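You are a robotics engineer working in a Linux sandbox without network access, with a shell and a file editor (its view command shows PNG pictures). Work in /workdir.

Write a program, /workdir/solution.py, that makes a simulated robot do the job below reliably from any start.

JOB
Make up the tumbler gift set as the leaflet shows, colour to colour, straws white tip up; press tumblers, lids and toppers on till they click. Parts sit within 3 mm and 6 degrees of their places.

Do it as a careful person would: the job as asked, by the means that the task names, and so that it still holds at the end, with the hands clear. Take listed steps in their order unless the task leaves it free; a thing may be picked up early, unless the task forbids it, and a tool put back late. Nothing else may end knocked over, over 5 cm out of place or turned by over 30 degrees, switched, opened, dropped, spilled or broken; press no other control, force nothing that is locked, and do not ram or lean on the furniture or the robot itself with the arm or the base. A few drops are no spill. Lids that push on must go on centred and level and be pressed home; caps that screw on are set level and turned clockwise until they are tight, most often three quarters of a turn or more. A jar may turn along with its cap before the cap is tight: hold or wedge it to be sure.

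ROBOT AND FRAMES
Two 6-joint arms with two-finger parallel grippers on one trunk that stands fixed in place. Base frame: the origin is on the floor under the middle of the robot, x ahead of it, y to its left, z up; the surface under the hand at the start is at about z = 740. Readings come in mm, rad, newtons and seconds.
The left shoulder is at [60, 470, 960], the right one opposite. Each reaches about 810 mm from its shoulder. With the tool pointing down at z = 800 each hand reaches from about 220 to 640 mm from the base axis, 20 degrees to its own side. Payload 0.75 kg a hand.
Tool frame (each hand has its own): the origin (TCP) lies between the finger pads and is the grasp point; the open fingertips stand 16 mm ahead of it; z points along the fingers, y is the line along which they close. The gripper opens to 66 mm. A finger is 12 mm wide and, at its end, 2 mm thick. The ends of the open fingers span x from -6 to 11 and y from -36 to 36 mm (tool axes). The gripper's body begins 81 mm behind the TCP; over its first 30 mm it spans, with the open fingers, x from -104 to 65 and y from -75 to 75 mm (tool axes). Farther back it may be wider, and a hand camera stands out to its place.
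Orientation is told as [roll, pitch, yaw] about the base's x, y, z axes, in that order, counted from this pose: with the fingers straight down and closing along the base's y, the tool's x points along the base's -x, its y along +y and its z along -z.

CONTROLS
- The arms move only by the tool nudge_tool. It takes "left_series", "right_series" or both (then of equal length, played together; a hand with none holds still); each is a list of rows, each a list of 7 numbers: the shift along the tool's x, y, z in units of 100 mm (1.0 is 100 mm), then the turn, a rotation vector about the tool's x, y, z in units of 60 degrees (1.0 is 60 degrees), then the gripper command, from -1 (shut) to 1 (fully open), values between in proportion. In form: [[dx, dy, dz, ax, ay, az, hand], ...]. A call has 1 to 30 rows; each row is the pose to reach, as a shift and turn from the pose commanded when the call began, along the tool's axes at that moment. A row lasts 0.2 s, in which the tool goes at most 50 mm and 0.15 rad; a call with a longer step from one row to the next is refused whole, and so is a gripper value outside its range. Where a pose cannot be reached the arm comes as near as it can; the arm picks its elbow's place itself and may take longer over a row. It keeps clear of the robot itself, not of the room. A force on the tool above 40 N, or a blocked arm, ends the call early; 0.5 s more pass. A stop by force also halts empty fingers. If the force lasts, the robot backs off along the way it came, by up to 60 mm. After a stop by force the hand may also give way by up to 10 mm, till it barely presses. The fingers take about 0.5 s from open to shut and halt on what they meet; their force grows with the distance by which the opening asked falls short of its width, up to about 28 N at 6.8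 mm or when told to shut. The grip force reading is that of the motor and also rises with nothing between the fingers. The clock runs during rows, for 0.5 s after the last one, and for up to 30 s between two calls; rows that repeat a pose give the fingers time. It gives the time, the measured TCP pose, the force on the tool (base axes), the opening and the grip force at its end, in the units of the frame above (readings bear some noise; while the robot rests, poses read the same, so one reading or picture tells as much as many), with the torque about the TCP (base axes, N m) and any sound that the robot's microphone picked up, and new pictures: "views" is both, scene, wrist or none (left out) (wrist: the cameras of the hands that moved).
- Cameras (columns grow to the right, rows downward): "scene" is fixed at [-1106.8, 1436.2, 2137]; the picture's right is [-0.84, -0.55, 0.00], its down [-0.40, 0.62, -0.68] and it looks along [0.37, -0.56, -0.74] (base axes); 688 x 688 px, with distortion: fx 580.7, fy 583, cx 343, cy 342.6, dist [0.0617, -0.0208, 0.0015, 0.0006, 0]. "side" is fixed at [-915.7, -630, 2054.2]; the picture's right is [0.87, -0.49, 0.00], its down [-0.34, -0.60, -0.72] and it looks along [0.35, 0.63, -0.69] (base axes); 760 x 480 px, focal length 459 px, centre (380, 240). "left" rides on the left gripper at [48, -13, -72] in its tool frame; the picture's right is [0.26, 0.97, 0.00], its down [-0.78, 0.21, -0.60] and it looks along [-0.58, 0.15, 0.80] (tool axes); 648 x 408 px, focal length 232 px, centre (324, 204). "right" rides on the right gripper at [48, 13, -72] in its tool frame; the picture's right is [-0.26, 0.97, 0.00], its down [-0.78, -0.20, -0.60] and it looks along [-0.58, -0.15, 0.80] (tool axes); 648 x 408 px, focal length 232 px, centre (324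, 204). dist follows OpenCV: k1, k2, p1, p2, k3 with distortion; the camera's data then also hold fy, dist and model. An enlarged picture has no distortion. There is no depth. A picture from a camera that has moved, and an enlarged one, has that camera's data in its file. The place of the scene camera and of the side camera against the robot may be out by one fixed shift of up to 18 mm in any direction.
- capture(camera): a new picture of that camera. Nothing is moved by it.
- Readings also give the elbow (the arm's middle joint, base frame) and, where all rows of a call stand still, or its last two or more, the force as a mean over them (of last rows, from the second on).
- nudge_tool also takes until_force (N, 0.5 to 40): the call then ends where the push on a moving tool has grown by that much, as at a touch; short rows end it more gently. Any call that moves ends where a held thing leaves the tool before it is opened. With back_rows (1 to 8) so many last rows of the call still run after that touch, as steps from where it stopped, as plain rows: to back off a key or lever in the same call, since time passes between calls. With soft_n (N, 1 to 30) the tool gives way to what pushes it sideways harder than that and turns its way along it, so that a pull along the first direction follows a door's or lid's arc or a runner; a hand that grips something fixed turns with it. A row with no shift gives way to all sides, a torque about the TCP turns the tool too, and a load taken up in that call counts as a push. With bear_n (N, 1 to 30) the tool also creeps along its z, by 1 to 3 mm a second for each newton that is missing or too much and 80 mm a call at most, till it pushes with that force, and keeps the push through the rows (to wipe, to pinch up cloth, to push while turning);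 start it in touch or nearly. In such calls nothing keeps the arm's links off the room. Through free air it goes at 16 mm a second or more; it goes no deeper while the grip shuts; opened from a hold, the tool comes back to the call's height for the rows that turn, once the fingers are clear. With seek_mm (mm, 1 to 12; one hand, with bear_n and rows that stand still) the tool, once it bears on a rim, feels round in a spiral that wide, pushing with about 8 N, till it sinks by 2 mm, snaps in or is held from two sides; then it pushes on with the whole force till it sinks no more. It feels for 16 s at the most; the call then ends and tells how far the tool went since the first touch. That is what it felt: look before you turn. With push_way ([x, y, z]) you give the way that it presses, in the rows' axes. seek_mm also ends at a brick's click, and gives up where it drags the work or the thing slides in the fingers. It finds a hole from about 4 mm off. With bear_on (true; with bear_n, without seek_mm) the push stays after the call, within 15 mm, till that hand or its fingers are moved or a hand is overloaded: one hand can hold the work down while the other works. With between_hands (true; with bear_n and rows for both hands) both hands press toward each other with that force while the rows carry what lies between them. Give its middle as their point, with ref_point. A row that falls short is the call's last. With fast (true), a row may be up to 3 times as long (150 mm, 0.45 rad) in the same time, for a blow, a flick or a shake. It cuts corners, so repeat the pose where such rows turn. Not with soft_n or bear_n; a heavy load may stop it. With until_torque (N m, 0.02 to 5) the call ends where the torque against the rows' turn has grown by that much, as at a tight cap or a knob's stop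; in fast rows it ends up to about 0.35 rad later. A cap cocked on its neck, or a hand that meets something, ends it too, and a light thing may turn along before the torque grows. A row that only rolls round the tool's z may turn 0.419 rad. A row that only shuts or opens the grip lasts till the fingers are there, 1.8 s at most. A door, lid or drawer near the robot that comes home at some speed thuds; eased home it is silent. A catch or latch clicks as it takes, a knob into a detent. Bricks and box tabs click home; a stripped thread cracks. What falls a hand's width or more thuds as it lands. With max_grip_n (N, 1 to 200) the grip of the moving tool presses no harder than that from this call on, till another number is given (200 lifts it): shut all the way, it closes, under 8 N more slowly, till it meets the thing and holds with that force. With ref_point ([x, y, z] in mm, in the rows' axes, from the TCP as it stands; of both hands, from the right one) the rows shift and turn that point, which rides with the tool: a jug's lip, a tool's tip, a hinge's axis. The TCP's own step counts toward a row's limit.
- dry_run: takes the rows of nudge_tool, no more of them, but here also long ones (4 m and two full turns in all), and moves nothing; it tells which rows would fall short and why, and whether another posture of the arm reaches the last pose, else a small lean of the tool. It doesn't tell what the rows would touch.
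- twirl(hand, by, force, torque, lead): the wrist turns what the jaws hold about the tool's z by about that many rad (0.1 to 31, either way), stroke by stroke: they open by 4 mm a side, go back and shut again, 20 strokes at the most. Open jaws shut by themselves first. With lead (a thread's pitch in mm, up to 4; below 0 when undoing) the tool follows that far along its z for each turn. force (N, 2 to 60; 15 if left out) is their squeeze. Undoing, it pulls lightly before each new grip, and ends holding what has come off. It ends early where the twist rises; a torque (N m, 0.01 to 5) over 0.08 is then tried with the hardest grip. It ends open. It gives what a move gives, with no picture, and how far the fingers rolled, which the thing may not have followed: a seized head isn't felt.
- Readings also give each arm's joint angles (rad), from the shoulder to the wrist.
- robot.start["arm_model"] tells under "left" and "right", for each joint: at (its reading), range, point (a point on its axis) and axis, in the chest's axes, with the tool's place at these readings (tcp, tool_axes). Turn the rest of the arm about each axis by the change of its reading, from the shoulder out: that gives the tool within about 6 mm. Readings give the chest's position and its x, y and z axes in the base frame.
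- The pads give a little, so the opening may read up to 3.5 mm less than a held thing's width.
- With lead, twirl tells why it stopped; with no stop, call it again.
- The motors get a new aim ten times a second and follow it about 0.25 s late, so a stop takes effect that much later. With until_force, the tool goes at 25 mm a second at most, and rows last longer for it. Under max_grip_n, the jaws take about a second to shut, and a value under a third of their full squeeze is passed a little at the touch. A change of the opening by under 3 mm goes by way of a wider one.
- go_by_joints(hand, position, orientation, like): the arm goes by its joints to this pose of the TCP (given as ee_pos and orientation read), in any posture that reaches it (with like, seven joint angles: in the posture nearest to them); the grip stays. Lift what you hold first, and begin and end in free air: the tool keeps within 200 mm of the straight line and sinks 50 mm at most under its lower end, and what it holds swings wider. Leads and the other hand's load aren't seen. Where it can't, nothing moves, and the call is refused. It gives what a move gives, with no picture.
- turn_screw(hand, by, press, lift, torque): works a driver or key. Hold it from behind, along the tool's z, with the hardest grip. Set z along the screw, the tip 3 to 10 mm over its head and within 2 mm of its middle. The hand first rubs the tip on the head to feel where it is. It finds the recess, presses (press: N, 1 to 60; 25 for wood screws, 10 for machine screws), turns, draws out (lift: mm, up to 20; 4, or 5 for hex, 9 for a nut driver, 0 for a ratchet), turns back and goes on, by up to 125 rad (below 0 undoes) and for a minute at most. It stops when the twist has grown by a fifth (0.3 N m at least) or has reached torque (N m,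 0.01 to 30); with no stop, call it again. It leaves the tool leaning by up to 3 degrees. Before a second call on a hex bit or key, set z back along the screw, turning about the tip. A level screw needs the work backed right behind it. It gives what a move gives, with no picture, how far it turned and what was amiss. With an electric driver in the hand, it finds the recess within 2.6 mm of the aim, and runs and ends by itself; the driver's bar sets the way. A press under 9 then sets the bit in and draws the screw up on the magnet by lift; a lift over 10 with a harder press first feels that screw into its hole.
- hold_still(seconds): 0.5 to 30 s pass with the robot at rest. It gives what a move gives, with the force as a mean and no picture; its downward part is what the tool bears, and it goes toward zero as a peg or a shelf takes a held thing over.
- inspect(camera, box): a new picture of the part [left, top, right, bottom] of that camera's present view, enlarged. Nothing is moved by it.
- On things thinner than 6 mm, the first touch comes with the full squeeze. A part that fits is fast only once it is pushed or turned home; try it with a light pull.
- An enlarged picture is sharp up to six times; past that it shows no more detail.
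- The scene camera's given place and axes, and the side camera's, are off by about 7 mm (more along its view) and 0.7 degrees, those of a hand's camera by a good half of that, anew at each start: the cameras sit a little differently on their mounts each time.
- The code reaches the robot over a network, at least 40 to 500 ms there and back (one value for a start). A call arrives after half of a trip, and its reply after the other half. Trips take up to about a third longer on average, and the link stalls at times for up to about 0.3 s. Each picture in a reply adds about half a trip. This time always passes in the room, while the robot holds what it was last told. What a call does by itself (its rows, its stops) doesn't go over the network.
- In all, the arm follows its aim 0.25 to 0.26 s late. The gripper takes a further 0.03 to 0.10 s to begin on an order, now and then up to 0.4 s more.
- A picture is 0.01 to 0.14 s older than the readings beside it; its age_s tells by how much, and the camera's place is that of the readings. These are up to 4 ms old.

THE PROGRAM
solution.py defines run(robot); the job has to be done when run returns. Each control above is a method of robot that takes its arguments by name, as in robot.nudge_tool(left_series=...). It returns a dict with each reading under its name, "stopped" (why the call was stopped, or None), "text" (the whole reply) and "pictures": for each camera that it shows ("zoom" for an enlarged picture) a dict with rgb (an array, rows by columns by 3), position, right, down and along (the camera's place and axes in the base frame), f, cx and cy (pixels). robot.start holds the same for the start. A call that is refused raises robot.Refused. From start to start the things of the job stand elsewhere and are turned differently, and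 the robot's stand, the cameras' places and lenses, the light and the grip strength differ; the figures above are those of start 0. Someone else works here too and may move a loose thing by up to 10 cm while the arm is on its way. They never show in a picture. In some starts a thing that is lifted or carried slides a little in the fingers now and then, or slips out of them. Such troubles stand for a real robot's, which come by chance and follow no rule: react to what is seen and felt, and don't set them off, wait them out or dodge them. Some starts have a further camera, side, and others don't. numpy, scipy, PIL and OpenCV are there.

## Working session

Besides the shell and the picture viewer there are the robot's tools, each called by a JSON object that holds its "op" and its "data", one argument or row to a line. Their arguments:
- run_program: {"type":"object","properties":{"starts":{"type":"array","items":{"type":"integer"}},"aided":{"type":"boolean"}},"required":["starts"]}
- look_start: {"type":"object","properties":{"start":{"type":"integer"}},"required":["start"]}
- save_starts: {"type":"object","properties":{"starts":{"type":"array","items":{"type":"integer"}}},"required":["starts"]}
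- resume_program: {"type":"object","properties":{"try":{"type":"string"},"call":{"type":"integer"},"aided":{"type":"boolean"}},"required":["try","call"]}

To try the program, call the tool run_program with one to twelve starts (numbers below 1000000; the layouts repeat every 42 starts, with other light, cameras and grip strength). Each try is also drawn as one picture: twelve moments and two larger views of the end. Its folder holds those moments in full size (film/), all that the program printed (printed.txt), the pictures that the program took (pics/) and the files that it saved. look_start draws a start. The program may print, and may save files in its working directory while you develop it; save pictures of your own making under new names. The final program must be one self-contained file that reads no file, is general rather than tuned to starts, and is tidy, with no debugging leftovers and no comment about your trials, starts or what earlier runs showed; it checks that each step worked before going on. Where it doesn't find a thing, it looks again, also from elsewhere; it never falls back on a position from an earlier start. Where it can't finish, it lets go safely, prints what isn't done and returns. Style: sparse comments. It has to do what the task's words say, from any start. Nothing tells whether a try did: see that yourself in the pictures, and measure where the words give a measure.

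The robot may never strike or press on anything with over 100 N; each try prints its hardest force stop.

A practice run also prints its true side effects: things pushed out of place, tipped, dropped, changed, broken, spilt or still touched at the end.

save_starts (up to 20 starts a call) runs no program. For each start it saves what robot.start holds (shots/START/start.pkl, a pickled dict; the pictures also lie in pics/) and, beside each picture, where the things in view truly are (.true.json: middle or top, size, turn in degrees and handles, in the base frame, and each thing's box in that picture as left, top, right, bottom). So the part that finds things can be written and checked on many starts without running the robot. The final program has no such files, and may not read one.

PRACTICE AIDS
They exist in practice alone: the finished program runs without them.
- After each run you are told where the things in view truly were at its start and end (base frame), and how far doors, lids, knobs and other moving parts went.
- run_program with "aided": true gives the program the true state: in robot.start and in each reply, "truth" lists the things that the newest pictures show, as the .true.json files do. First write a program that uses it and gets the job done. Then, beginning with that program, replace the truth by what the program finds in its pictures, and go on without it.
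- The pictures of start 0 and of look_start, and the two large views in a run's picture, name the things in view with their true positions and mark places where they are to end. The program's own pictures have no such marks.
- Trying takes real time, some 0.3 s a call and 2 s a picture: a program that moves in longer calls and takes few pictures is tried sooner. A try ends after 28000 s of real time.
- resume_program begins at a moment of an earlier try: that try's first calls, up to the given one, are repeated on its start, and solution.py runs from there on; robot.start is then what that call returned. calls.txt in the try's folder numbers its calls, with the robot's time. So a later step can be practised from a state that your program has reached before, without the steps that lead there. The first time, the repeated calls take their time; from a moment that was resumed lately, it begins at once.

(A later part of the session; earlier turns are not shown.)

```bash
cd /workdir; sed -n 165,235p dev/src/2_vision.py; cat dev/src/3_find.py
```

```text
                corners = np.clip(self.project(hull), -20000, 20000).astype(np.int32)
                cv2.fillConvexPoly(hands, cv2.convexHull(corners), 1)
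        smooth = cv2.blur(self.image, (3, 3))
        hidden = cv2.dilate(hands, np.ones((5, 5))) & (smooth.max(2) < 85) & (np.ptp(smooth, axis=2) < 40)
        hidden[[0, -1]] = hidden[:, [0, -1]] = 1
        self.free = 1 - cv2.dilate(hidden, np.ones((9, 9))).astype(np.float32)

    def read(self, picture, points):
        """The picture's values at points in space; zero outside it."""
        uv = np.rint(np.clip(self.project(points), 0, np.array(picture.shape[1::-1]) - 1)).astype(int)
        return picture[uv[..., 1], uv[..., 0]] * self.free[uv[..., 1], uv[..., 0]] * (self.depth(points) > 20)

    def sees(self, points):
        return self.read(self.free, points) > 0

    def edges(self, uv, normal, paint, colour, window, scale):
        """Offsets along the normals to the best edge of that paint, and where one was found."""
        margin = int(max(7, 6.5 * scale))
        steps = np.arange(-round(2 * window) - margin, round(2 * window) + margin + 1) / 2
        lines = uv[:, None] + steps[:, None] * normal[:, None]
        tangent = (normal[:, ::-1] * [1, -1])[:, None]
        strip = sum(sample(self.image, lines + k * tangent) for k in (-1, 0, 1)) / 3
        change = 2 * np.gradient(strip, axis=1)
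        rise = change.mean(2)
        whole = np.sqrt(((change - rise[..., None]) ** 2).sum(2) + 0.3 * rise ** 2)
        own = tint(strip, paint if paint in HUES else colour or 'wood')

        def at(values, *shifts):
            return np.max([values[:, margin + k:len(steps) - margin + k] for k in shifts], 0)

        def calm(way):
            return 1 / (1 + (at(whole, *way * np.arange(5, margin)) / 3.5) ** 2)

        strength = np.maximum(at(rise, 0), 0) / 2 if paint == 'black' else at(whole, 0)
        if paint in HUES:
            score = at(own, -3, -5) * at(1 - own, 5, 6)
        elif paint == 'black':
            score = ramp(at(strip.max(2), -4), 80, 50)
        elif paint == 'mouth':
            score = 2 * calm(-1) * ramp(at(strip.max(2), -5), 160, 100)
        elif paint == 'swirl':
            score = 1.5 * calm(1) * (1 - at(own, 5))
        else:
            score = np.maximum(1.5 * calm(1), at(own, 5)) * (1 - at(own, -5))
        steps = steps[margin:-margin]
        score = score * strength * np.exp(-0.5 * (steps / window) ** 2)
        score[:, 1:-1] *= (strength[:, 1:-1] >= strength[:, 2:]) & (strength[:, 1:-1] >= strength[:, :-2])
        best, rows = score[:, 1:-1].argmax(1) + 1, np.arange(len(uv))
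        a, b, c = (strength[rows, best + k] for k in (-1, 0, 1))
        return steps[best] + 0.25 * np.clip((a - c) / (a - 2 * b + c - 1e-6), -1, 1), score[rows, best] > 2.5

    def best_shift(self, uv, normal, field, spread, width):
        """The shift in the picture that puts `field` inside an outline and not outside it."""
        reach = min(3 * np.sqrt(np.linalg.eigvalsh(spread)[-1]) + 1, 60)
        ticks = np.linspace(-reach, reach, 2 * int(min(reach, 20)) + 1)
        shifts = np.stack(np.meshgrid(ticks, ticks), -1).reshape(-1, 2)
        width = max(width, 0.6 * (ticks[1] - ticks[0]))
        field = cv2.GaussianBlur(field, (0, 0), 0.6 * width)
        points = uv + shifts[:, None]
        score = np.clip(sample(field, points - width * normal) - sample(field, points + width * normal), -1, 1).mean(1)
        unlikely = (shifts @ np.linalg.inv(spread + np.eye(2)) * shifts).sum(1)
        return shifts[(score - 0.008 * unlikely).argmax()]


# ---------------------------------------------------------------- the filter

ARM_SPREAD = np.r_[np.array([0.8, 0.8, 0.8, 2.5, 2.5, 3.0]) * DEG, np.array([0.1, 0.15, 0.4, 0.4]) * DEG,
                   4, 4, 4, [0.25 * DEG] * 3, [0.9] * 3, [0.18 * DEG] * 3]
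OFFSET, FLEX, MOUNT, DRIFT = slice(0, 6), slice(6, 10), slice(10, 16), slice(16, 22)

Outline = namedtuple('Outline', 'paint points normals rough', defaults=(1.0,))


# ---------------------------------------------------------------- finding things

CELL = 3.0
GROUND = np.stack(np.meshgrid(np.arange(252, 828, CELL), np.arange(-660, 780, CELL), TABLE + 2, indexing='ij'), -1)[:, :, 0]


def arcs(radius, heights, start, stop, count):
    angles = np.linspace(start, stop, count) * DEG
    return [(radius * np.cos(a), radius * np.sin(a), z) for a in angles for z in heights]


def drum(radius, foot, top):
    return {'paint': arcs(radius, [foot + 3], -60, 60, 5) + arcs(radius - 3, [top], 90, 270, 5) + [(radius / 2, 0, top)],
            'other': arcs(radius + 3.5, [foot - 1], -80, 80, 5) + arcs(radius + 3.5, [top], 100, 260, 5)}


# What points about a standing part look like; x is towards the camera.
PROBES = {
    'ring': {'paint': arcs(33.5, [27], 0, 330, 12), 'wood': arcs(19, [21], 0, 300, 6) + arcs(43, [21], -90, 90, 5)},
    'boot': drum(30, 0, 26),
    'lid': drum(27, 8, 18),
    'topper': drum(10, 3, 20),
    'tumbler': {'paint': arcs(26.5, [15, 45, 75, 110], -45, 45, 3), 'dark': arcs(17, [130], 0, 300, 6),
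                'other': arcs(34, [0], -50, 50, 3) + arcs(34, [30, 70, 110], -90, 90, 2)},
    'straw': {'paint': arcs(1, range(40, 141, 20), 0, 0, 1),
              'other': arcs(9, range(40, 141, 25), -90, 90, 2) + [(0, 0, 160), (7, 0, 10)]},
}


def unclaimed(view, solids):
    """The part of a picture that the known things do not cover."""
    covered = np.zeros(view.free.shape, np.uint8)
    for solid in solids:
        if view.depth(solid).min() > 20:
            cv2.fillConvexPoly(covered, cv2.convexHull(np.rint(view.project(solid)).astype(np.int32)), 1)
    return 1 - cv2.dilate(covered, np.ones((3, 3))).astype(np.float32)


def evidence(view, kind, colour, solids=()):
    """For each spot of the table: how well the part would fit the picture there, and how well it is seen."""
    clear = unclaimed(view, solids)
    paint = view.field('swirl' if kind == 'tumbler' else colour, colour, 0.7)
    pictures = {'paint': cv2.dilate(paint, np.ones((3, 3))) if kind == 'ring' else paint, 'other': 1 - paint,
                'wood': view.tint('wood'), 'dark': ramp(view.image.max(2), 130, 90)}
    middle = GROUND + UP * np.mean(PROBES[kind]['paint'], 0)[2]
    ray = middle - view.p
    weight = view.read(clear, middle) * np.minimum(350 / norm(ray), 1) ** 2
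    if kind in ('tumbler', 'straw'):
        weight *= ramp(norm(unit(ray)[..., :2]), 0.2, 0.6)
    likely = view.read(pictures['wood'] if kind == 'ring' else cv2.dilate(paint, np.ones((9, 9))), middle) > 0.3
    spots = GROUND[likely][:, None]
    turned = np.swapaxes(spin(2, bearing(view.p - spots[:, 0])), 1, 2)
    score = likely.astype(np.float32)
    for look, points in PROBES[kind].items():
        points = spots + np.array(points, float) @ turned
        seen = view.read(clear, points).mean(1)
        score[likely] *= ramp(view.read(clear * pictures[look], points).mean(1) / np.maximum(seen, 0.7), 0.15, 1)
        weight[likely] *= seen
    return score, weight


def votes(views, kind, colour, solids):
    total, weights = 0, 0.25
    for view in views:
        score, weight = evidence(view, kind, colour, solids)
        weight = cv2.blur(weight, (3, 3))
        total += weight * (0.8 * cv2.dilate(score, np.ones((3, 3))) + 0.2 * cv2.blur(score, (3, 3)))
        weights += weight
    return total / weights


def peaks(field, count):
    found, field = [], field.copy()
    for _ in range(count):
        at = np.unravel_index(field.argmax(), field.shape)
        found.append((field[at], GROUND[at]))
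        field[norm(GROUND - GROUND[at]) < 30] = 0
    return found


def find_stand(view):
    """Score, colours in order, middle and yaw of the best row of three rings in a picture."""
    rings = {colour: peaks(cv2.blur(evidence(view, 'ring', colour)[0], (3, 3)), 2) for colour in COLOURS}
    best = 0.0, None, None, None
    for k in range(3):
        colours = COLOURS[k:] + COLOURS[:k]
        for (a, first), (b, middle), (c, last) in itertools.product(*(rings[colour] for colour in colours)):
            askew = norm((first + last) / 2 - middle) / 20 + abs(norm(last - first) - 2 * RING_PITCH) / 70
            score = (a * b * c) ** (1 / 3) * (1 - askew ** 2)
            if score > best[0]:
                best = score, colours, (first + middle + last) / 3, bearing(last - first)
    return best


class Traces:
    """What some pictures show of one part's colour, apart from the things that are known."""

    def __init__(self, thing, views, point, scene):
        self.thing, self.layers = thing, []
        alike = [p + piece_points(piece, 2) @ R.T for other, (p, R), _ in scene for piece in other.pieces
                 if piece.paint == thing.colour or piece.paint == 'swirl' and other.colour == thing.colour]
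        solids = [solid for *_, solid in scene]
        for view in views:
            paint = view.field(thing.pieces[0].paint, thing.colour, 3 * view.f / max(norm(point - view.p), 150))
            telling = unclaimed(view, alike) * np.maximum(unclaimed(view, solids), paint)
            self.layers.append((view, paint * telling, telling))

    def share(self, points, blur=0, normals=None, pool=()):
        """How far the pictures agree that points have the colour."""
        hits, seen = 0, 0.5
        for view, paint, telling in self.layers:
            facing = 1 if normals is None else ((view.p - points) * normals).sum(-1) > 0
            paint = np.minimum(cv2.dilate(paint, np.ones((blur, blur))), telling) if blur else paint
            hits, seen = hits + facing * view.read(paint, points), seen + facing * view.read(telling, points)
        return hits.sum(pool) / seen.sum(pool)

    def rate(self, middles, axes):
        """How well the part would lie within its colour at each of these middles and axes."""
        thing, turned = self.thing, np.swapaxes(frame(axes), 1, 2)
        body = np.vstack([piece_points(piece._replace(foot=piece.foot + 1.5, top=piece.top - 1.5),
                                       -2 - piece.bevel_top / 2, 8, int(piece.top - piece.foot) // 30 + 2)
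                          for piece in thing.pieces if piece.paint in (thing.colour, 'swirl')])
        points = middles[:, None] + (body - UP * thing.height / 2) @ turned
        normals = body * [1, 1, 0] @ turned if thing.kind == 'tumbler' else None
        lowest = points[..., 2].min(1)
        propped = abs(axes[:, 2]) * norm(axes[:, :2])
        return (self.share(points, 0, normals, 1) - 0.15 * propped
                - ramp(lowest, TABLE - 1, TABLE - 20) - 0.1 * ramp(lowest, TABLE + 8, TABLE + 40))

    def poses(self, blob):
        """Ratings, middles and axes of the part within a blob of points, for each way that it may face."""
        chance, found, size = np.random.default_rng(0), [], self.thing.height
        longest = np.linalg.svd(blob - blob.mean(0), full_matrices=False)[2][0]
        for facing in np.vstack([UP, -UP, longest, -longest, spin(2, np.arange(6) * np.pi / 3)[..., 0]]):
            middles = (blob.mean(0) + blob[chance.integers(len(blob), size=12)]) / 2
            axes = np.tile(facing, (12, 1))
            for noise in 0.62 ** np.arange(7):
                shifts, turns = chance.normal(size=(2, 12, 20, 3)) * noise * (np.arange(20) > 0)[:, None]
                slides = axes[:, None] * chance.normal(size=(12, 20, 1)) * noise * size / 6
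                middles = (middles[:, None] + 6 * shifts + slides).reshape(-1, 3)
                axes = unit(axes[:, None] + turns * min(0.2, 20 / size)).reshape(-1, 3)
                ratings = self.rate(middles, axes) - (axes @ facing < 0.7)
                best = np.argsort(-ratings)[:12]
                middles, axes = middles[best], axes[best]
            found.append((ratings.max(), middles.mean(0), unit(axes.mean(0))))
        found.sort(key=lambda pose: -pose[0])
        return [pose for i, pose in enumerate(found) if pose[0] > 0.85 * found[0][0]
                and all(pose[2] @ earlier[2] < 0.94 for earlier in found[:i])]


def blobs(voxels, mask):
    """The connected parts of a mask as arrays of points, the largest first."""
    labels = ndimage.label(mask, np.ones((3, 3, 3)))[0][mask]
    return [voxels[mask][labels == k] for k in np.argsort(-np.bincount(labels)) if (labels == k).sum() > 3]


def cores(mask, gap, width):
    """The stretches of a mask that are so wide, once its narrow gaps are closed."""
    return ndimage.maximum_filter(ndimage.minimum_filter(ndimage.maximum_filter(mask, gap), gap + width - 1), width)


class Terrain:
    """Whatever else is on the table, as heights over a grid."""

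    STEP = 2 * CELL
    SPOTS = GROUND[::2, ::2]
    LEVELS = TABLE + 2 + STEP * np.arange(56)
    VOXELS = (SPOTS[:, :, None] + np.outer(LEVELS - LEVELS[0], UP)).astype(np.float32)

    def __init__(self, heights, bare):
        self.heights, self.bare = heights, bare
        solid = self.LEVELS <= heights[..., None]
        self.distances = self.STEP * (ndimage.distance_transform_edt(~solid) - ndimage.distance_transform_edt(solid))

    def bare_around(self):
        """How far the ground is bare about each spot."""
        return self.STEP * ndimage.distance_transform_edt(np.pad(self.bare, 1))[1:-1, 1:-1]

    def clearance(self, points):
        cells = np.moveaxis(points - self.SPOTS[0, 0], -1, 0) / self.STEP
        beside = np.maximum(-cells[0], 0) * self.STEP
        return ndimage.map_coordinates(self.distances, cells, order=1, mode='nearest') + beside - self.STEP / 2

    @classmethod
    def unseen(cls):
        return cls(np.where(cls.SPOTS[..., 0] > 620, TABLE + 300, TABLE + 190), np.zeros(cls.SPOTS.shape[:2], bool))

    @classmethod
    def carved(cls, views, solids):
        """Bare ground shows no edges; on the rest, things rise as far as the pictures agree on colour or black."""
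        voxels, marked, seen, edged = cls.VOXELS, 0, 0, 0
        for view in views:
            image, clear = cv2.GaussianBlur(view.image, (0, 0), 0.8), unclaimed(view, solids) * view.free
            high, light = image.max(2), np.percentile(image.mean(2), 90)
            ink = (np.ptp(image, axis=2) > 0.25 * high + 8) | (high < 0.28 * light)
            edges = np.hypot(*np.gradient(np.log(image.mean(2) + 10))) > 0.035
            layers = np.dstack([clear, clear * ndimage.maximum_filter(ink, 3), clear * (ink | edges)])
            depth, uv = view.depth(voxels), view.project(voxels).reshape(len(voxels), -1, 2)
            shown = sample(layers, uv).reshape(voxels.shape) * (ramp(depth, 750, 450) * (depth > 40))[..., None]
            seen, marked, edged = seen + shown[..., 0], marked + shown[..., 1], edged + shown[:, :, 0, 2]
        taken = np.zeros(edged.shape, np.uint8)
        for solid in solids:
            cells = np.rint((solid - cls.SPOTS[0, 0])[:, 1::-1] / cls.STEP).astype(np.int32)
            cv2.fillConvexPoly(taken, cv2.convexHull(cells), 1)
        busy = (edged > 0.3 * seen[:, :, 0] - 0.1) & ~ndimage.binary_dilation(taken, iterations=2)
        bulky = cores(busy, 3, 9)
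        solid = (ndimage.uniform_filter(1.0 * (marked > 0.72 * seen + 0.5), 2) > 0.6) & bulky[..., None]
        heights = np.where(solid, cls.LEVELS, cls.LEVELS[0]).max(2).clip(max=TABLE + 240)
        tall = ndimage.maximum_filter(np.where(heights > TABLE + 110, heights + 20, 0), (13, 23)) * cores(busy, 7, 9)
        heights = np.max([ndimage.maximum_filter(heights, 3) * bulky, tall, TABLE + 2 + 6 * busy], 0)
        return cls(heights, heights < TABLE + 3)
```

```bash
cd /workdir; cat dev/src/4_motion.py dev/src/5_pilot.py
```

```text
# ---------------------------------------------------------------- moving the soft arms

# A joint rests anywhere in a band about its command: it sags under load and sticks by friction.
GIVE = np.array([23.0, 3.0, 2.5, 16.0, 7.5, 18.0]) / 1000
STICK = np.array([4.7, 4.3, 6.0, 1.7, 3.3, 3.6]) / 1000
STICK_PER_LOAD = np.array([0.0, 1.3, 0.0, 0.0, 0.0, 0.0]) / 1000
STIFFNESS = np.array([43.0, 265.0, 227.0, 10.0, 37.0, 10.0])
OPEN = 66.0


class Mishap(Exception):
    """A step did not work; the job takes stock and tries again."""


class Arm:
    def __init__(self, name, start):
        self.name, self.side = name, -1 if name == 'left' else 1
        self.balance = white_balance(start['pictures'][name]['rgb'])
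        self.read(start)
        self.command = self.q.copy()
        self.in_step = False
        self.jaws = OPEN
        self.payload = 0.0
        self.trim = np.zeros((2, 6))
        self.body = block_points(self.side)

    def read(self, reply):
        coarse = np.array(reply[self.name + '_joint angles'], float)[[0, 1, 3, 4, 5, 6]]
        R = Rotation.from_euler('xyz', reply[self.name + '_orientation']).as_matrix() @ DOWN
        fine = inverse(self.side, np.array(reply[self.name + '_ee_pos'], float), R)
        self.q = fine if abs(fine - coarse).max() < 0.02 else coarse
        self.gap = float(reply[self.name + '_finger_gap'])

    def aim_for(self, q, way):
        """The command that brings the joints to q when they go the given way (0: at rest)."""
        load = gravity(self.side, q, self.payload)
        half = STICK + STICK_PER_LOAD * abs(load) + (self.trim[1] - self.trim[0]) / 2
        return q - GIVE * load + self.trim.mean(0) + way * np.maximum(half, 0.001)

    def learn(self, q, way):
        miss = np.clip(q - self.q, -0.006, 0.006)
        self.trim += miss * np.where(way == np.array([[-1], [1]]), 0.2, 0.03) * (way != 0)
        self.trim = np.clip(self.trim, -0.03, 0.03)


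def eased(count):
    return (1 - np.cos(np.linspace(0, np.pi, count + 1)[1:])) / 2


def strides(side, path, reach, turn):
    """The length of each step of a joint path, as a share of the allowed shift or turn."""
    chain = forward(side, path)
    turns = norm(rotvec(np.swapaxes(chain.R[:-1], 1, 2) @ chain.R[1:]))
    return np.max([norm(np.diff(chain.p, axis=0)) / reach, turns / turn,
                   abs(np.diff(path, axis=0)).max(1) / (1.2 * turn)], 0)


def swept(side, a, b, reach=40.0):
    """Rows from a to b by the joints, starting and ending gently."""
    length = strides(side, np.linspace(a, b, 9), reach, 0.135).max() * 8
    count = int(length) + 3
    pace = np.minimum(np.minimum(np.arange(count) + 1, count - np.arange(count) - 0.5) / 2.5, 1)
    return a + np.outer(np.cumsum(pace) / pace.sum(), b - a)


class Driver:
    """Plays joint paths through the robot's Cartesian rows."""

    def __init__(self, robot):
        self.robot = robot
        self.arms = [Arm(name, robot.start) for name in ('left', 'right')]
        self.clicked = False

    def call(self, control, **arguments):
        try:
            reply = getattr(self.robot, control)(**arguments)
        except self.robot.Refused as refusal:
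            raise Mishap(f'{control} was refused: {refusal}')
        if 'left_ee_pos' in reply:
            for arm in self.arms:
                arm.read(reply)
        self.clicked |= 'snap' in reply['text'] or 'click' in reply['text']
        return reply

    def play(self, arm, commands):
        path = np.vstack([arm.command, commands])
        parts = np.ceil(strides(arm.side, path, 47.0, 0.143) + 1e-6).astype(int)
        path = np.vstack([np.linspace(a, b, n + 1)[1:] for a, b, n in zip(path, path[1:], parts)])
        for chunk in np.array_split(path, (len(path) + 29) // 30):
            start, chain = forward(arm.side, arm.command), forward(arm.side, chunk)
            rows = np.c_[(chain.p - start.p) @ start.R / 100, rotvec(start.R.T @ chain.R) / (60 * DEG),
                         np.full(len(chunk), arm.jaws / 33 - 1)]
            reply = self.call('nudge_tool', **{arm.name + '_series': rows.tolist()})
            arm.command = chunk[-1]
            if reply['stopped'] or 'out of reach' in reply['text']:
                arm.command, arm.in_step = arm.q.copy(), False
                raise Mishap(f'the {arm.name} arm was stopped: {reply["stopped"] or "out of reach"}')

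    def follow(self, arm, path, free=True):
        """Bring the readings along a joint path, leading each joint by its friction."""
        steps = np.diff(np.vstack([arm.q, path]), axis=0)
        way = np.sign(steps) * (abs(steps).sum(0) > 0.0004) * (abs(steps) > 1e-6)
        commands = arm.aim_for(path, way)
        before = arm.q  #D
        self.play(arm, np.vstack([commands, commands[-1], arm.aim_for(path[-1], 0)]))
        DBG.servo(arm, before, path, way, commands, free)  #D
        if free:
            arm.learn(path[-1], way[-1])

    def jump(self, arm, q):
        """An absolute move, which also tells for certain what the arm is commanded to."""
        command = arm.aim_for(q, 0)
        chain = forward(arm.side, command)
        reply = self.call('go_by_joints', hand=arm.name, position=chain.p.tolist(),
                          orientation=Rotation.from_matrix(chain.R @ DOWN).as_euler('xyz').tolist(),
                          like=np.insert(command, 2, 0).tolist())
        arm.in_step = not reply['stopped']
        arm.command = command if arm.in_step else arm.q.copy()

    def grip(self, arm, jaws, rows=3):
        arm.jaws = float(np.clip(jaws, 0, OPEN))
        self.play(arm, np.tile(arm.command, (rows, 1)))

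    def push(self, arm, forces):
        """Bear straight down with one force after another until something clicks."""
        q = arm.q.copy()
        chain = forward(arm.side, q)
        lever = levers(arm.side, chain, chain.p)
        yielding = lever / 1000 / STIFFNESS[:, None]
        lead = arm.aim_for(q, np.tanh(-yielding[:, 2] * forces[0] / 0.003))
        for force in forces:
            self.play(arm, np.linspace(arm.command, lead - force * yielding[:, 2], 4)[[1, 2, 3, 3, 3]])
            aside = (forward(arm.side, arm.q).p - chain.p) * [1, 1, 0]
            DBG.note('  pushed', aside, DBG.force(arm))  #D
            if self.clicked:
                break
            lead -= 0.8 * yielding @ np.linalg.solve(lever.T @ yielding, aside)


# ---------------------------------------------------------------- keeping clear

# An upright box with rounded corners; a cylinder has no half sizes.
Block = namedtuple('Block', 'x y top radius yaw half_x half_y', defaults=(0.0, 0.0, 0.0))
LINK_RADIUS = 38.0


def distances(points, blocks):
    """Distance of each point from the nearest block."""
    nearest = np.full(points.shape[:-1], np.inf)
    low, high = points.reshape(-1, 3).min(0), points.reshape(-1, 3).max(0)
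    for b in blocks:
        size = b.radius + np.hypot(b.half_x, b.half_y) + 70
        if low[2] > b.top + 70 or (low[:2] - size > b[:2]).any() or (high[:2] + size < b[:2]).any():
            continue
        local = abs((points[..., :2] - b[:2]) @ spin(2, b.yaw)[:2, :2])
        aside = norm(np.maximum(local - [b.half_x, b.half_y], 0)) - b.radius
        nearest = np.minimum(nearest, np.maximum(aside, points[..., 2] - b.top))
    return nearest


def placed(chain, points):
    return chain.p[..., None, :] + points @ np.swapaxes(chain.R, -1, -2)


def link_points(chain):
    """Centres of balls that cover the forearm."""
    shares = np.linspace(0, 1, 8)[:, None]
    return chain.wrist[..., None, :] * (1 - shares) + chain.elbow[..., None, :] * shares




def strain(q):
    """How ill a posture suits fine work; inf where the arm cannot take it."""
    cost = (4 * ramp(q[..., 2], 0.8, 0.42) ** 2 + 4 * ramp(q[..., 4], 0.6, 0.24) ** 2
            + 0.5 * q[..., 3] ** 2 + 0.35 * q[..., 5] ** 2)
    return np.where(within_limits(q) & (q[..., 2] > 0.42), cost, np.inf)


YAWS = np.arange(-180, 180, 10) * DEG
CRUISE = 1040.0


class Pilot:
    """Moves the hands about the bench without touching anything, and looks with their cameras."""

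    def __init__(self, robot):
        self.robot = robot
        self.driver = Driver(robot)
        self.arms = self.driver.arms
        self.world = World(self.arms)
        self.terrain = Terrain.unseen()
        self.parked = set()
        self.bound_for, self.retreats = {}, {}
        self.cautions = []

    def other(self, arm):
        return self.arms[arm is self.arms[0]]

    def held(self, arm):
        return next((thing for thing in self.world.things if thing.holder is arm), None)

    def blocks(self, ignore=()):
        found = self.cautions + [Block(*thing.last[:2], thing.last[2] + thing.height / 2, thing.radius + 5)
                                 for thing in self.world.things if thing.p is None and thing.last is not None]
        for thing in self.world.known():
            if thing.holder or thing in ignore:
                continue
            p, R = self.world.pose(thing)
            if thing.kind == 'stand':
                found.append(Block(*p[:2], p[2] + 22, 0, bearing(R[:, 0]), 130, 61))
                found += [Block(*(p + R[:, 0] * ring.x)[:2], p[2] + ring.top, ring.radius) for ring in thing.pieces]
            else:
                lean = R[:, 2] * thing.height / 2
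                top = p[2] + max(2 * lean[2], 0) + thing.radius * norm(R[:2, 2])
                found.append(Block(*(p + lean)[:2], top, thing.radius, bearing(lean), norm(lean[:2])))
        return found

    def hull(self, arm):
        """Points on the hand and on what it holds, in tool axes."""
        points, thing = [finger_points(arm.gap), finger_points(max(arm.gap, arm.jaws)), arm.body], self.held(arm)
        if thing:
            p, R = self.world.local(thing)
            ring = spin(2, np.arange(12) * np.pi / 6)[..., 0] * thing.radius
            points += [p + (ring + z * UP) @ R.T for z in np.linspace(0, thing.height, int(thing.height / 20) + 2)]
        return np.unique(np.vstack(points), axis=0)

    def from_arm(self, arm, points):
        """Distance of points from an arm, where it stands and where it is about to go."""
        chain = self.world.chain(arm, np.array([arm.q] + self.bound_for.get(arm, [])))
        hand, links = (cKDTree(part.reshape(-1, 3)).query(points, distance_upper_bound=150)[0]
                       for part in (placed(chain, self.hull(arm)), link_points(chain)))
        return np.minimum(hand - 6, links - LINK_RADIUS)

    def clearance(self, points, ignore=()):
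        return np.minimum(distances(points, self.blocks(ignore)), points[..., 2] - TRAY_FLOOR)

    def path_room(self, arm, path):
        chain = self.world.chain(arm, path)
        room = 60
        for points, radius in ((placed(chain, self.hull(arm)), 0), (link_points(chain), LINK_RADIUS)):
            nearest = np.min([self.clearance(points), self.terrain.clearance(points),
                              self.from_arm(self.other(arm), points)], 0)
            room = np.minimum(room, nearest.min(-1) - radius)
        return room

    def grip_pose(self, arm):
        p, R = self.world.tool(arm)
        return p + R @ GRIP, R

    def reading_for(self, arm, point, R):
        q = self.world.joints(arm, point - R @ GRIP, R)
        if not np.isfinite(q).all():
            raise Mishap(f'the {arm.name} hand cannot reach there')
        return q

    def line(self, arm, points, R, step=10.0, free=True):
        """Move the grasp point along straight lines through the given points."""
        start, axes = self.grip_pose(arm)
        path = []
        for point in np.reshape(points, (-1, 3)):
            turn = rotvec(R @ axes.T)
            shares = eased(int(max(1.5 * norm(point - start) / step, 1.5 * norm(turn) / 0.06)) + 2)
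            path.append(self.reading_for(arm, start + np.outer(shares, point - start),
                                         rotation(np.outer(shares, turn)) @ axes))
            start, axes = point, R
        self.parked.discard(arm)
        self.driver.follow(arm, np.vstack(path), free)

    def raised(self, arm, q, height, pull=0):
        """The pose q at least so high, and drawn in towards the shoulder by `pull` or as far as need be."""
        chain = forward(arm.side, q)
        inward = unit((shoulder(arm.side) - chain.p) * [1, 1, 0])
        points = chain.p + UP * max(height - chain.p[2], 0) + np.outer(pull + np.arange(0, 200, 10), inward)
        options = inverse(arm.side, points, chain.R)
        options = options[within_limits(options) & (options[:, 2] > 0.4)]
        return options[0] if len(options) and (pull or height > chain.p[2]) else q

    def regain(self, arm):
        """After a stop, the arm's command is known again only by an absolute move."""
        if not arm.in_step:
            self.driver.jump(arm, self.raised(arm, arm.q, forward(arm.side, arm.q).p[2] + 5))

    def travel(self, arm, q):
        """Go to the readings q by the shortest way that keeps clear of everything."""
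        self.parked.discard(arm)
        self.retreats.pop(arm, None)
        self.regain(arm)
        ends = self.path_room(arm, np.array([arm.q, q]))
        low = forward(arm.side, np.array([arm.q, q])).p[:, 2].min() - 1
        best = -np.inf, None
        detours = itertools.product(np.arange(0, max(1200 - low, 60), 30), (0, 80, 160))
        for lift, pull in sorted(detours, key=sum):
            stops = [arm.q, self.raised(arm, arm.q, low + lift), self.raised(arm, arm.q, low + lift, pull),
                     self.raised(arm, q, low + lift, pull), self.raised(arm, q, low + lift), q]
            legs = [(a, b) for a, b in zip(stops, stops[1:]) if abs(a - b).max() > 0]
            dense = np.vstack([swept(arm.side, a, b, 20.0) for a, b in legs])
            points = forward(arm.side, dense).p
            wanted = np.minimum(24, np.min([end - 3 + 0.12 * norm((points - at)[:, :2])
                                            for end, at in zip(ends, points[[0, -1]])], 0))
            spare = (self.path_room(arm, dense) - wanted).min()
            if spare > -18 and spare - (lift + pull) / 60 > best[0]:
                best = spare - (lift + pull) / 60, legs
                note = f'  travel {arm.name} lift {lift:.0f} pull {pull} spare {spare:.0f} ends'  #D
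            if spare >= -1:
                best = 0, legs
                note = f'  travel {arm.name} lift {lift:.0f} pull {pull} spare {spare:.0f} ends'  #D
                break
        DBG.note(note if best[1] else 'no way', ends)  #D
        if not best[1]:
            raise Mishap(f'there is no clear way for the {arm.name} arm')
        self.driver.follow(arm, np.vstack([swept(arm.side, a, b) for a, b in best[1]]))

    def park(self, arm):
        if arm not in self.parked:
            arm.jaws = arm.jaws if self.held(arm) else OPEN
            self.travel(arm, self.reading_for(arm, np.array([330, -500.0 * arm.side, CRUISE]), attitude(0, 0)))
            self.parked.add(arm)

    def vantage(self, arm, point, wish, ignore=()):
        """Cost and readings of the best pose for seeing a point.

        `wish` rates the line of sight: its heading, slope, length and angle from the fingers.
        """
        yaw, tilt, gaze, reach = (a.ravel() for a in np.meshgrid(
            YAWS, np.arange(-10, 61, 10) * DEG, np.array([10, 17, 24, 31, 40]) * DEG,
            [170, 220, 280, 340, 400, 480, 580]))
        R = attitude(yaw, tilt)
        ray = (R @ unit(np.c_[-np.sin(gaze), 0 * gaze - 0.13 * arm.side, np.cos(gaze)])[..., None])[..., 0]
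        q = self.world.joints(arm, point - reach[:, None] * ray - R @ camera_mount(arm.side)[0], R)
        cost = wish(bearing(ray), -np.arcsin(ray[:, 2]), reach, gaze) + 0.4 * strain(q)
        order = np.argsort(cost)[:min(np.isfinite(cost).sum(), 600)]
        shares = np.linspace(0.15, 0.9, 16)
        best = np.inf, None
        for chunk in (order[k:k + 40] for k in range(0, len(order), 40)):
            if cost[chunk[0]] > best[0]:
                break
            sight = point - ((1 - shares)[:, None] * (reach[:, None] * ray)[chunk, None])
            hiding = np.minimum(distances(sight, self.blocks(ignore)), self.from_arm(self.other(arm), sight))
            room = self.path_room(arm, q[chunk])
            total = cost[chunk] + 6 * ramp((hiding / shares).min(1), 25, -10) + 3 * ramp(room, 50, 25)
            total[room < 25] = np.inf
            best = min(best, (total.min(), q[chunk[total.argmin()]]), key=lambda option: option[0])
        return best

    def picture(self, arm, subjects=()):
        """A picture from the arm's camera, enlarged about the given points."""
        world = self.world
        for each in self.arms:
            world.drift(each, each.q)
        p, R = world.camera(arm, arm.q)
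        whole = self.robot.start['pictures'][arm.name]
        size = np.array(whole['rgb'].shape[1::-1])
        d = (np.reshape(subjects, (-1, 3)) - p) @ R
        if len(d) and d[:, 2].min() > 20:
            uv = np.clip([whole['cx'], whole['cy']] + whole['f'] * d[:, :2] / d[:, 2:], 0, size)
            share = max(((np.ptp(uv, axis=0) + 24) / size).max(), whole['f'] / d[:, 2].mean() / 4, 0.2)
            if share < 0.85:
                half = share * size / 2
                middle = np.clip((uv.min(0) + uv.max(0)) / 2, half, size - half)
                box = np.r_[middle - half, middle + half].round().astype(int).tolist()
                return world.view(arm, self.driver.call('inspect', camera=arm.name, box=box)['pictures']['zoom'])
        return world.view(arm, self.driver.call('capture', camera=arm.name)['pictures'][arm.name])

    def look(self, arm, things, subjects=(), others=3):
        """Fit the given things, and a few of their neighbours, to a new picture."""
        world = self.world
        view = self.picture(arm, subjects)
        DBG.look(self, view, things)  #D
        fits = {thing: world.fit(view, thing) for thing in things}
        for thing, fit in fits.items():
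            if thing.holder and fit.seen >= 8 and not matches(fit):
                DBG.note('  retry', fit)  #D
                before = world.P.copy()
                world.loosen(thing, [5, 0.5, 5, 1, 8, 1], thing.grasped)
                slid = world.fit(view, thing, 0.6)
                if matches(slid, 0.6):
                    fits[thing] = slid
                else:
                    world.P = before
                    world.loosen(thing, [1.5, 0.3, 1.5, 0.5, 3, 0.5], thing.grasped)
        self.align(view, others, things)
        DBG.looked(self, view, fits)  #D
        return fits

    def align(self, view, count, done=()):
        """Fit the nearest things that stand in a picture, which also tells where the camera is."""
        world = self.world
        near = {thing: norm(world.pose(thing)[0] - view.p) for thing in world.known()
                if not thing.holder and thing.kind != 'socket' and thing not in done}
        for thing in sorted(near, key=near.get):
            if count and near[thing] < 550 and view.sees(world.solid(thing)).any():
                count -= matches(world.fit(view, thing))
```

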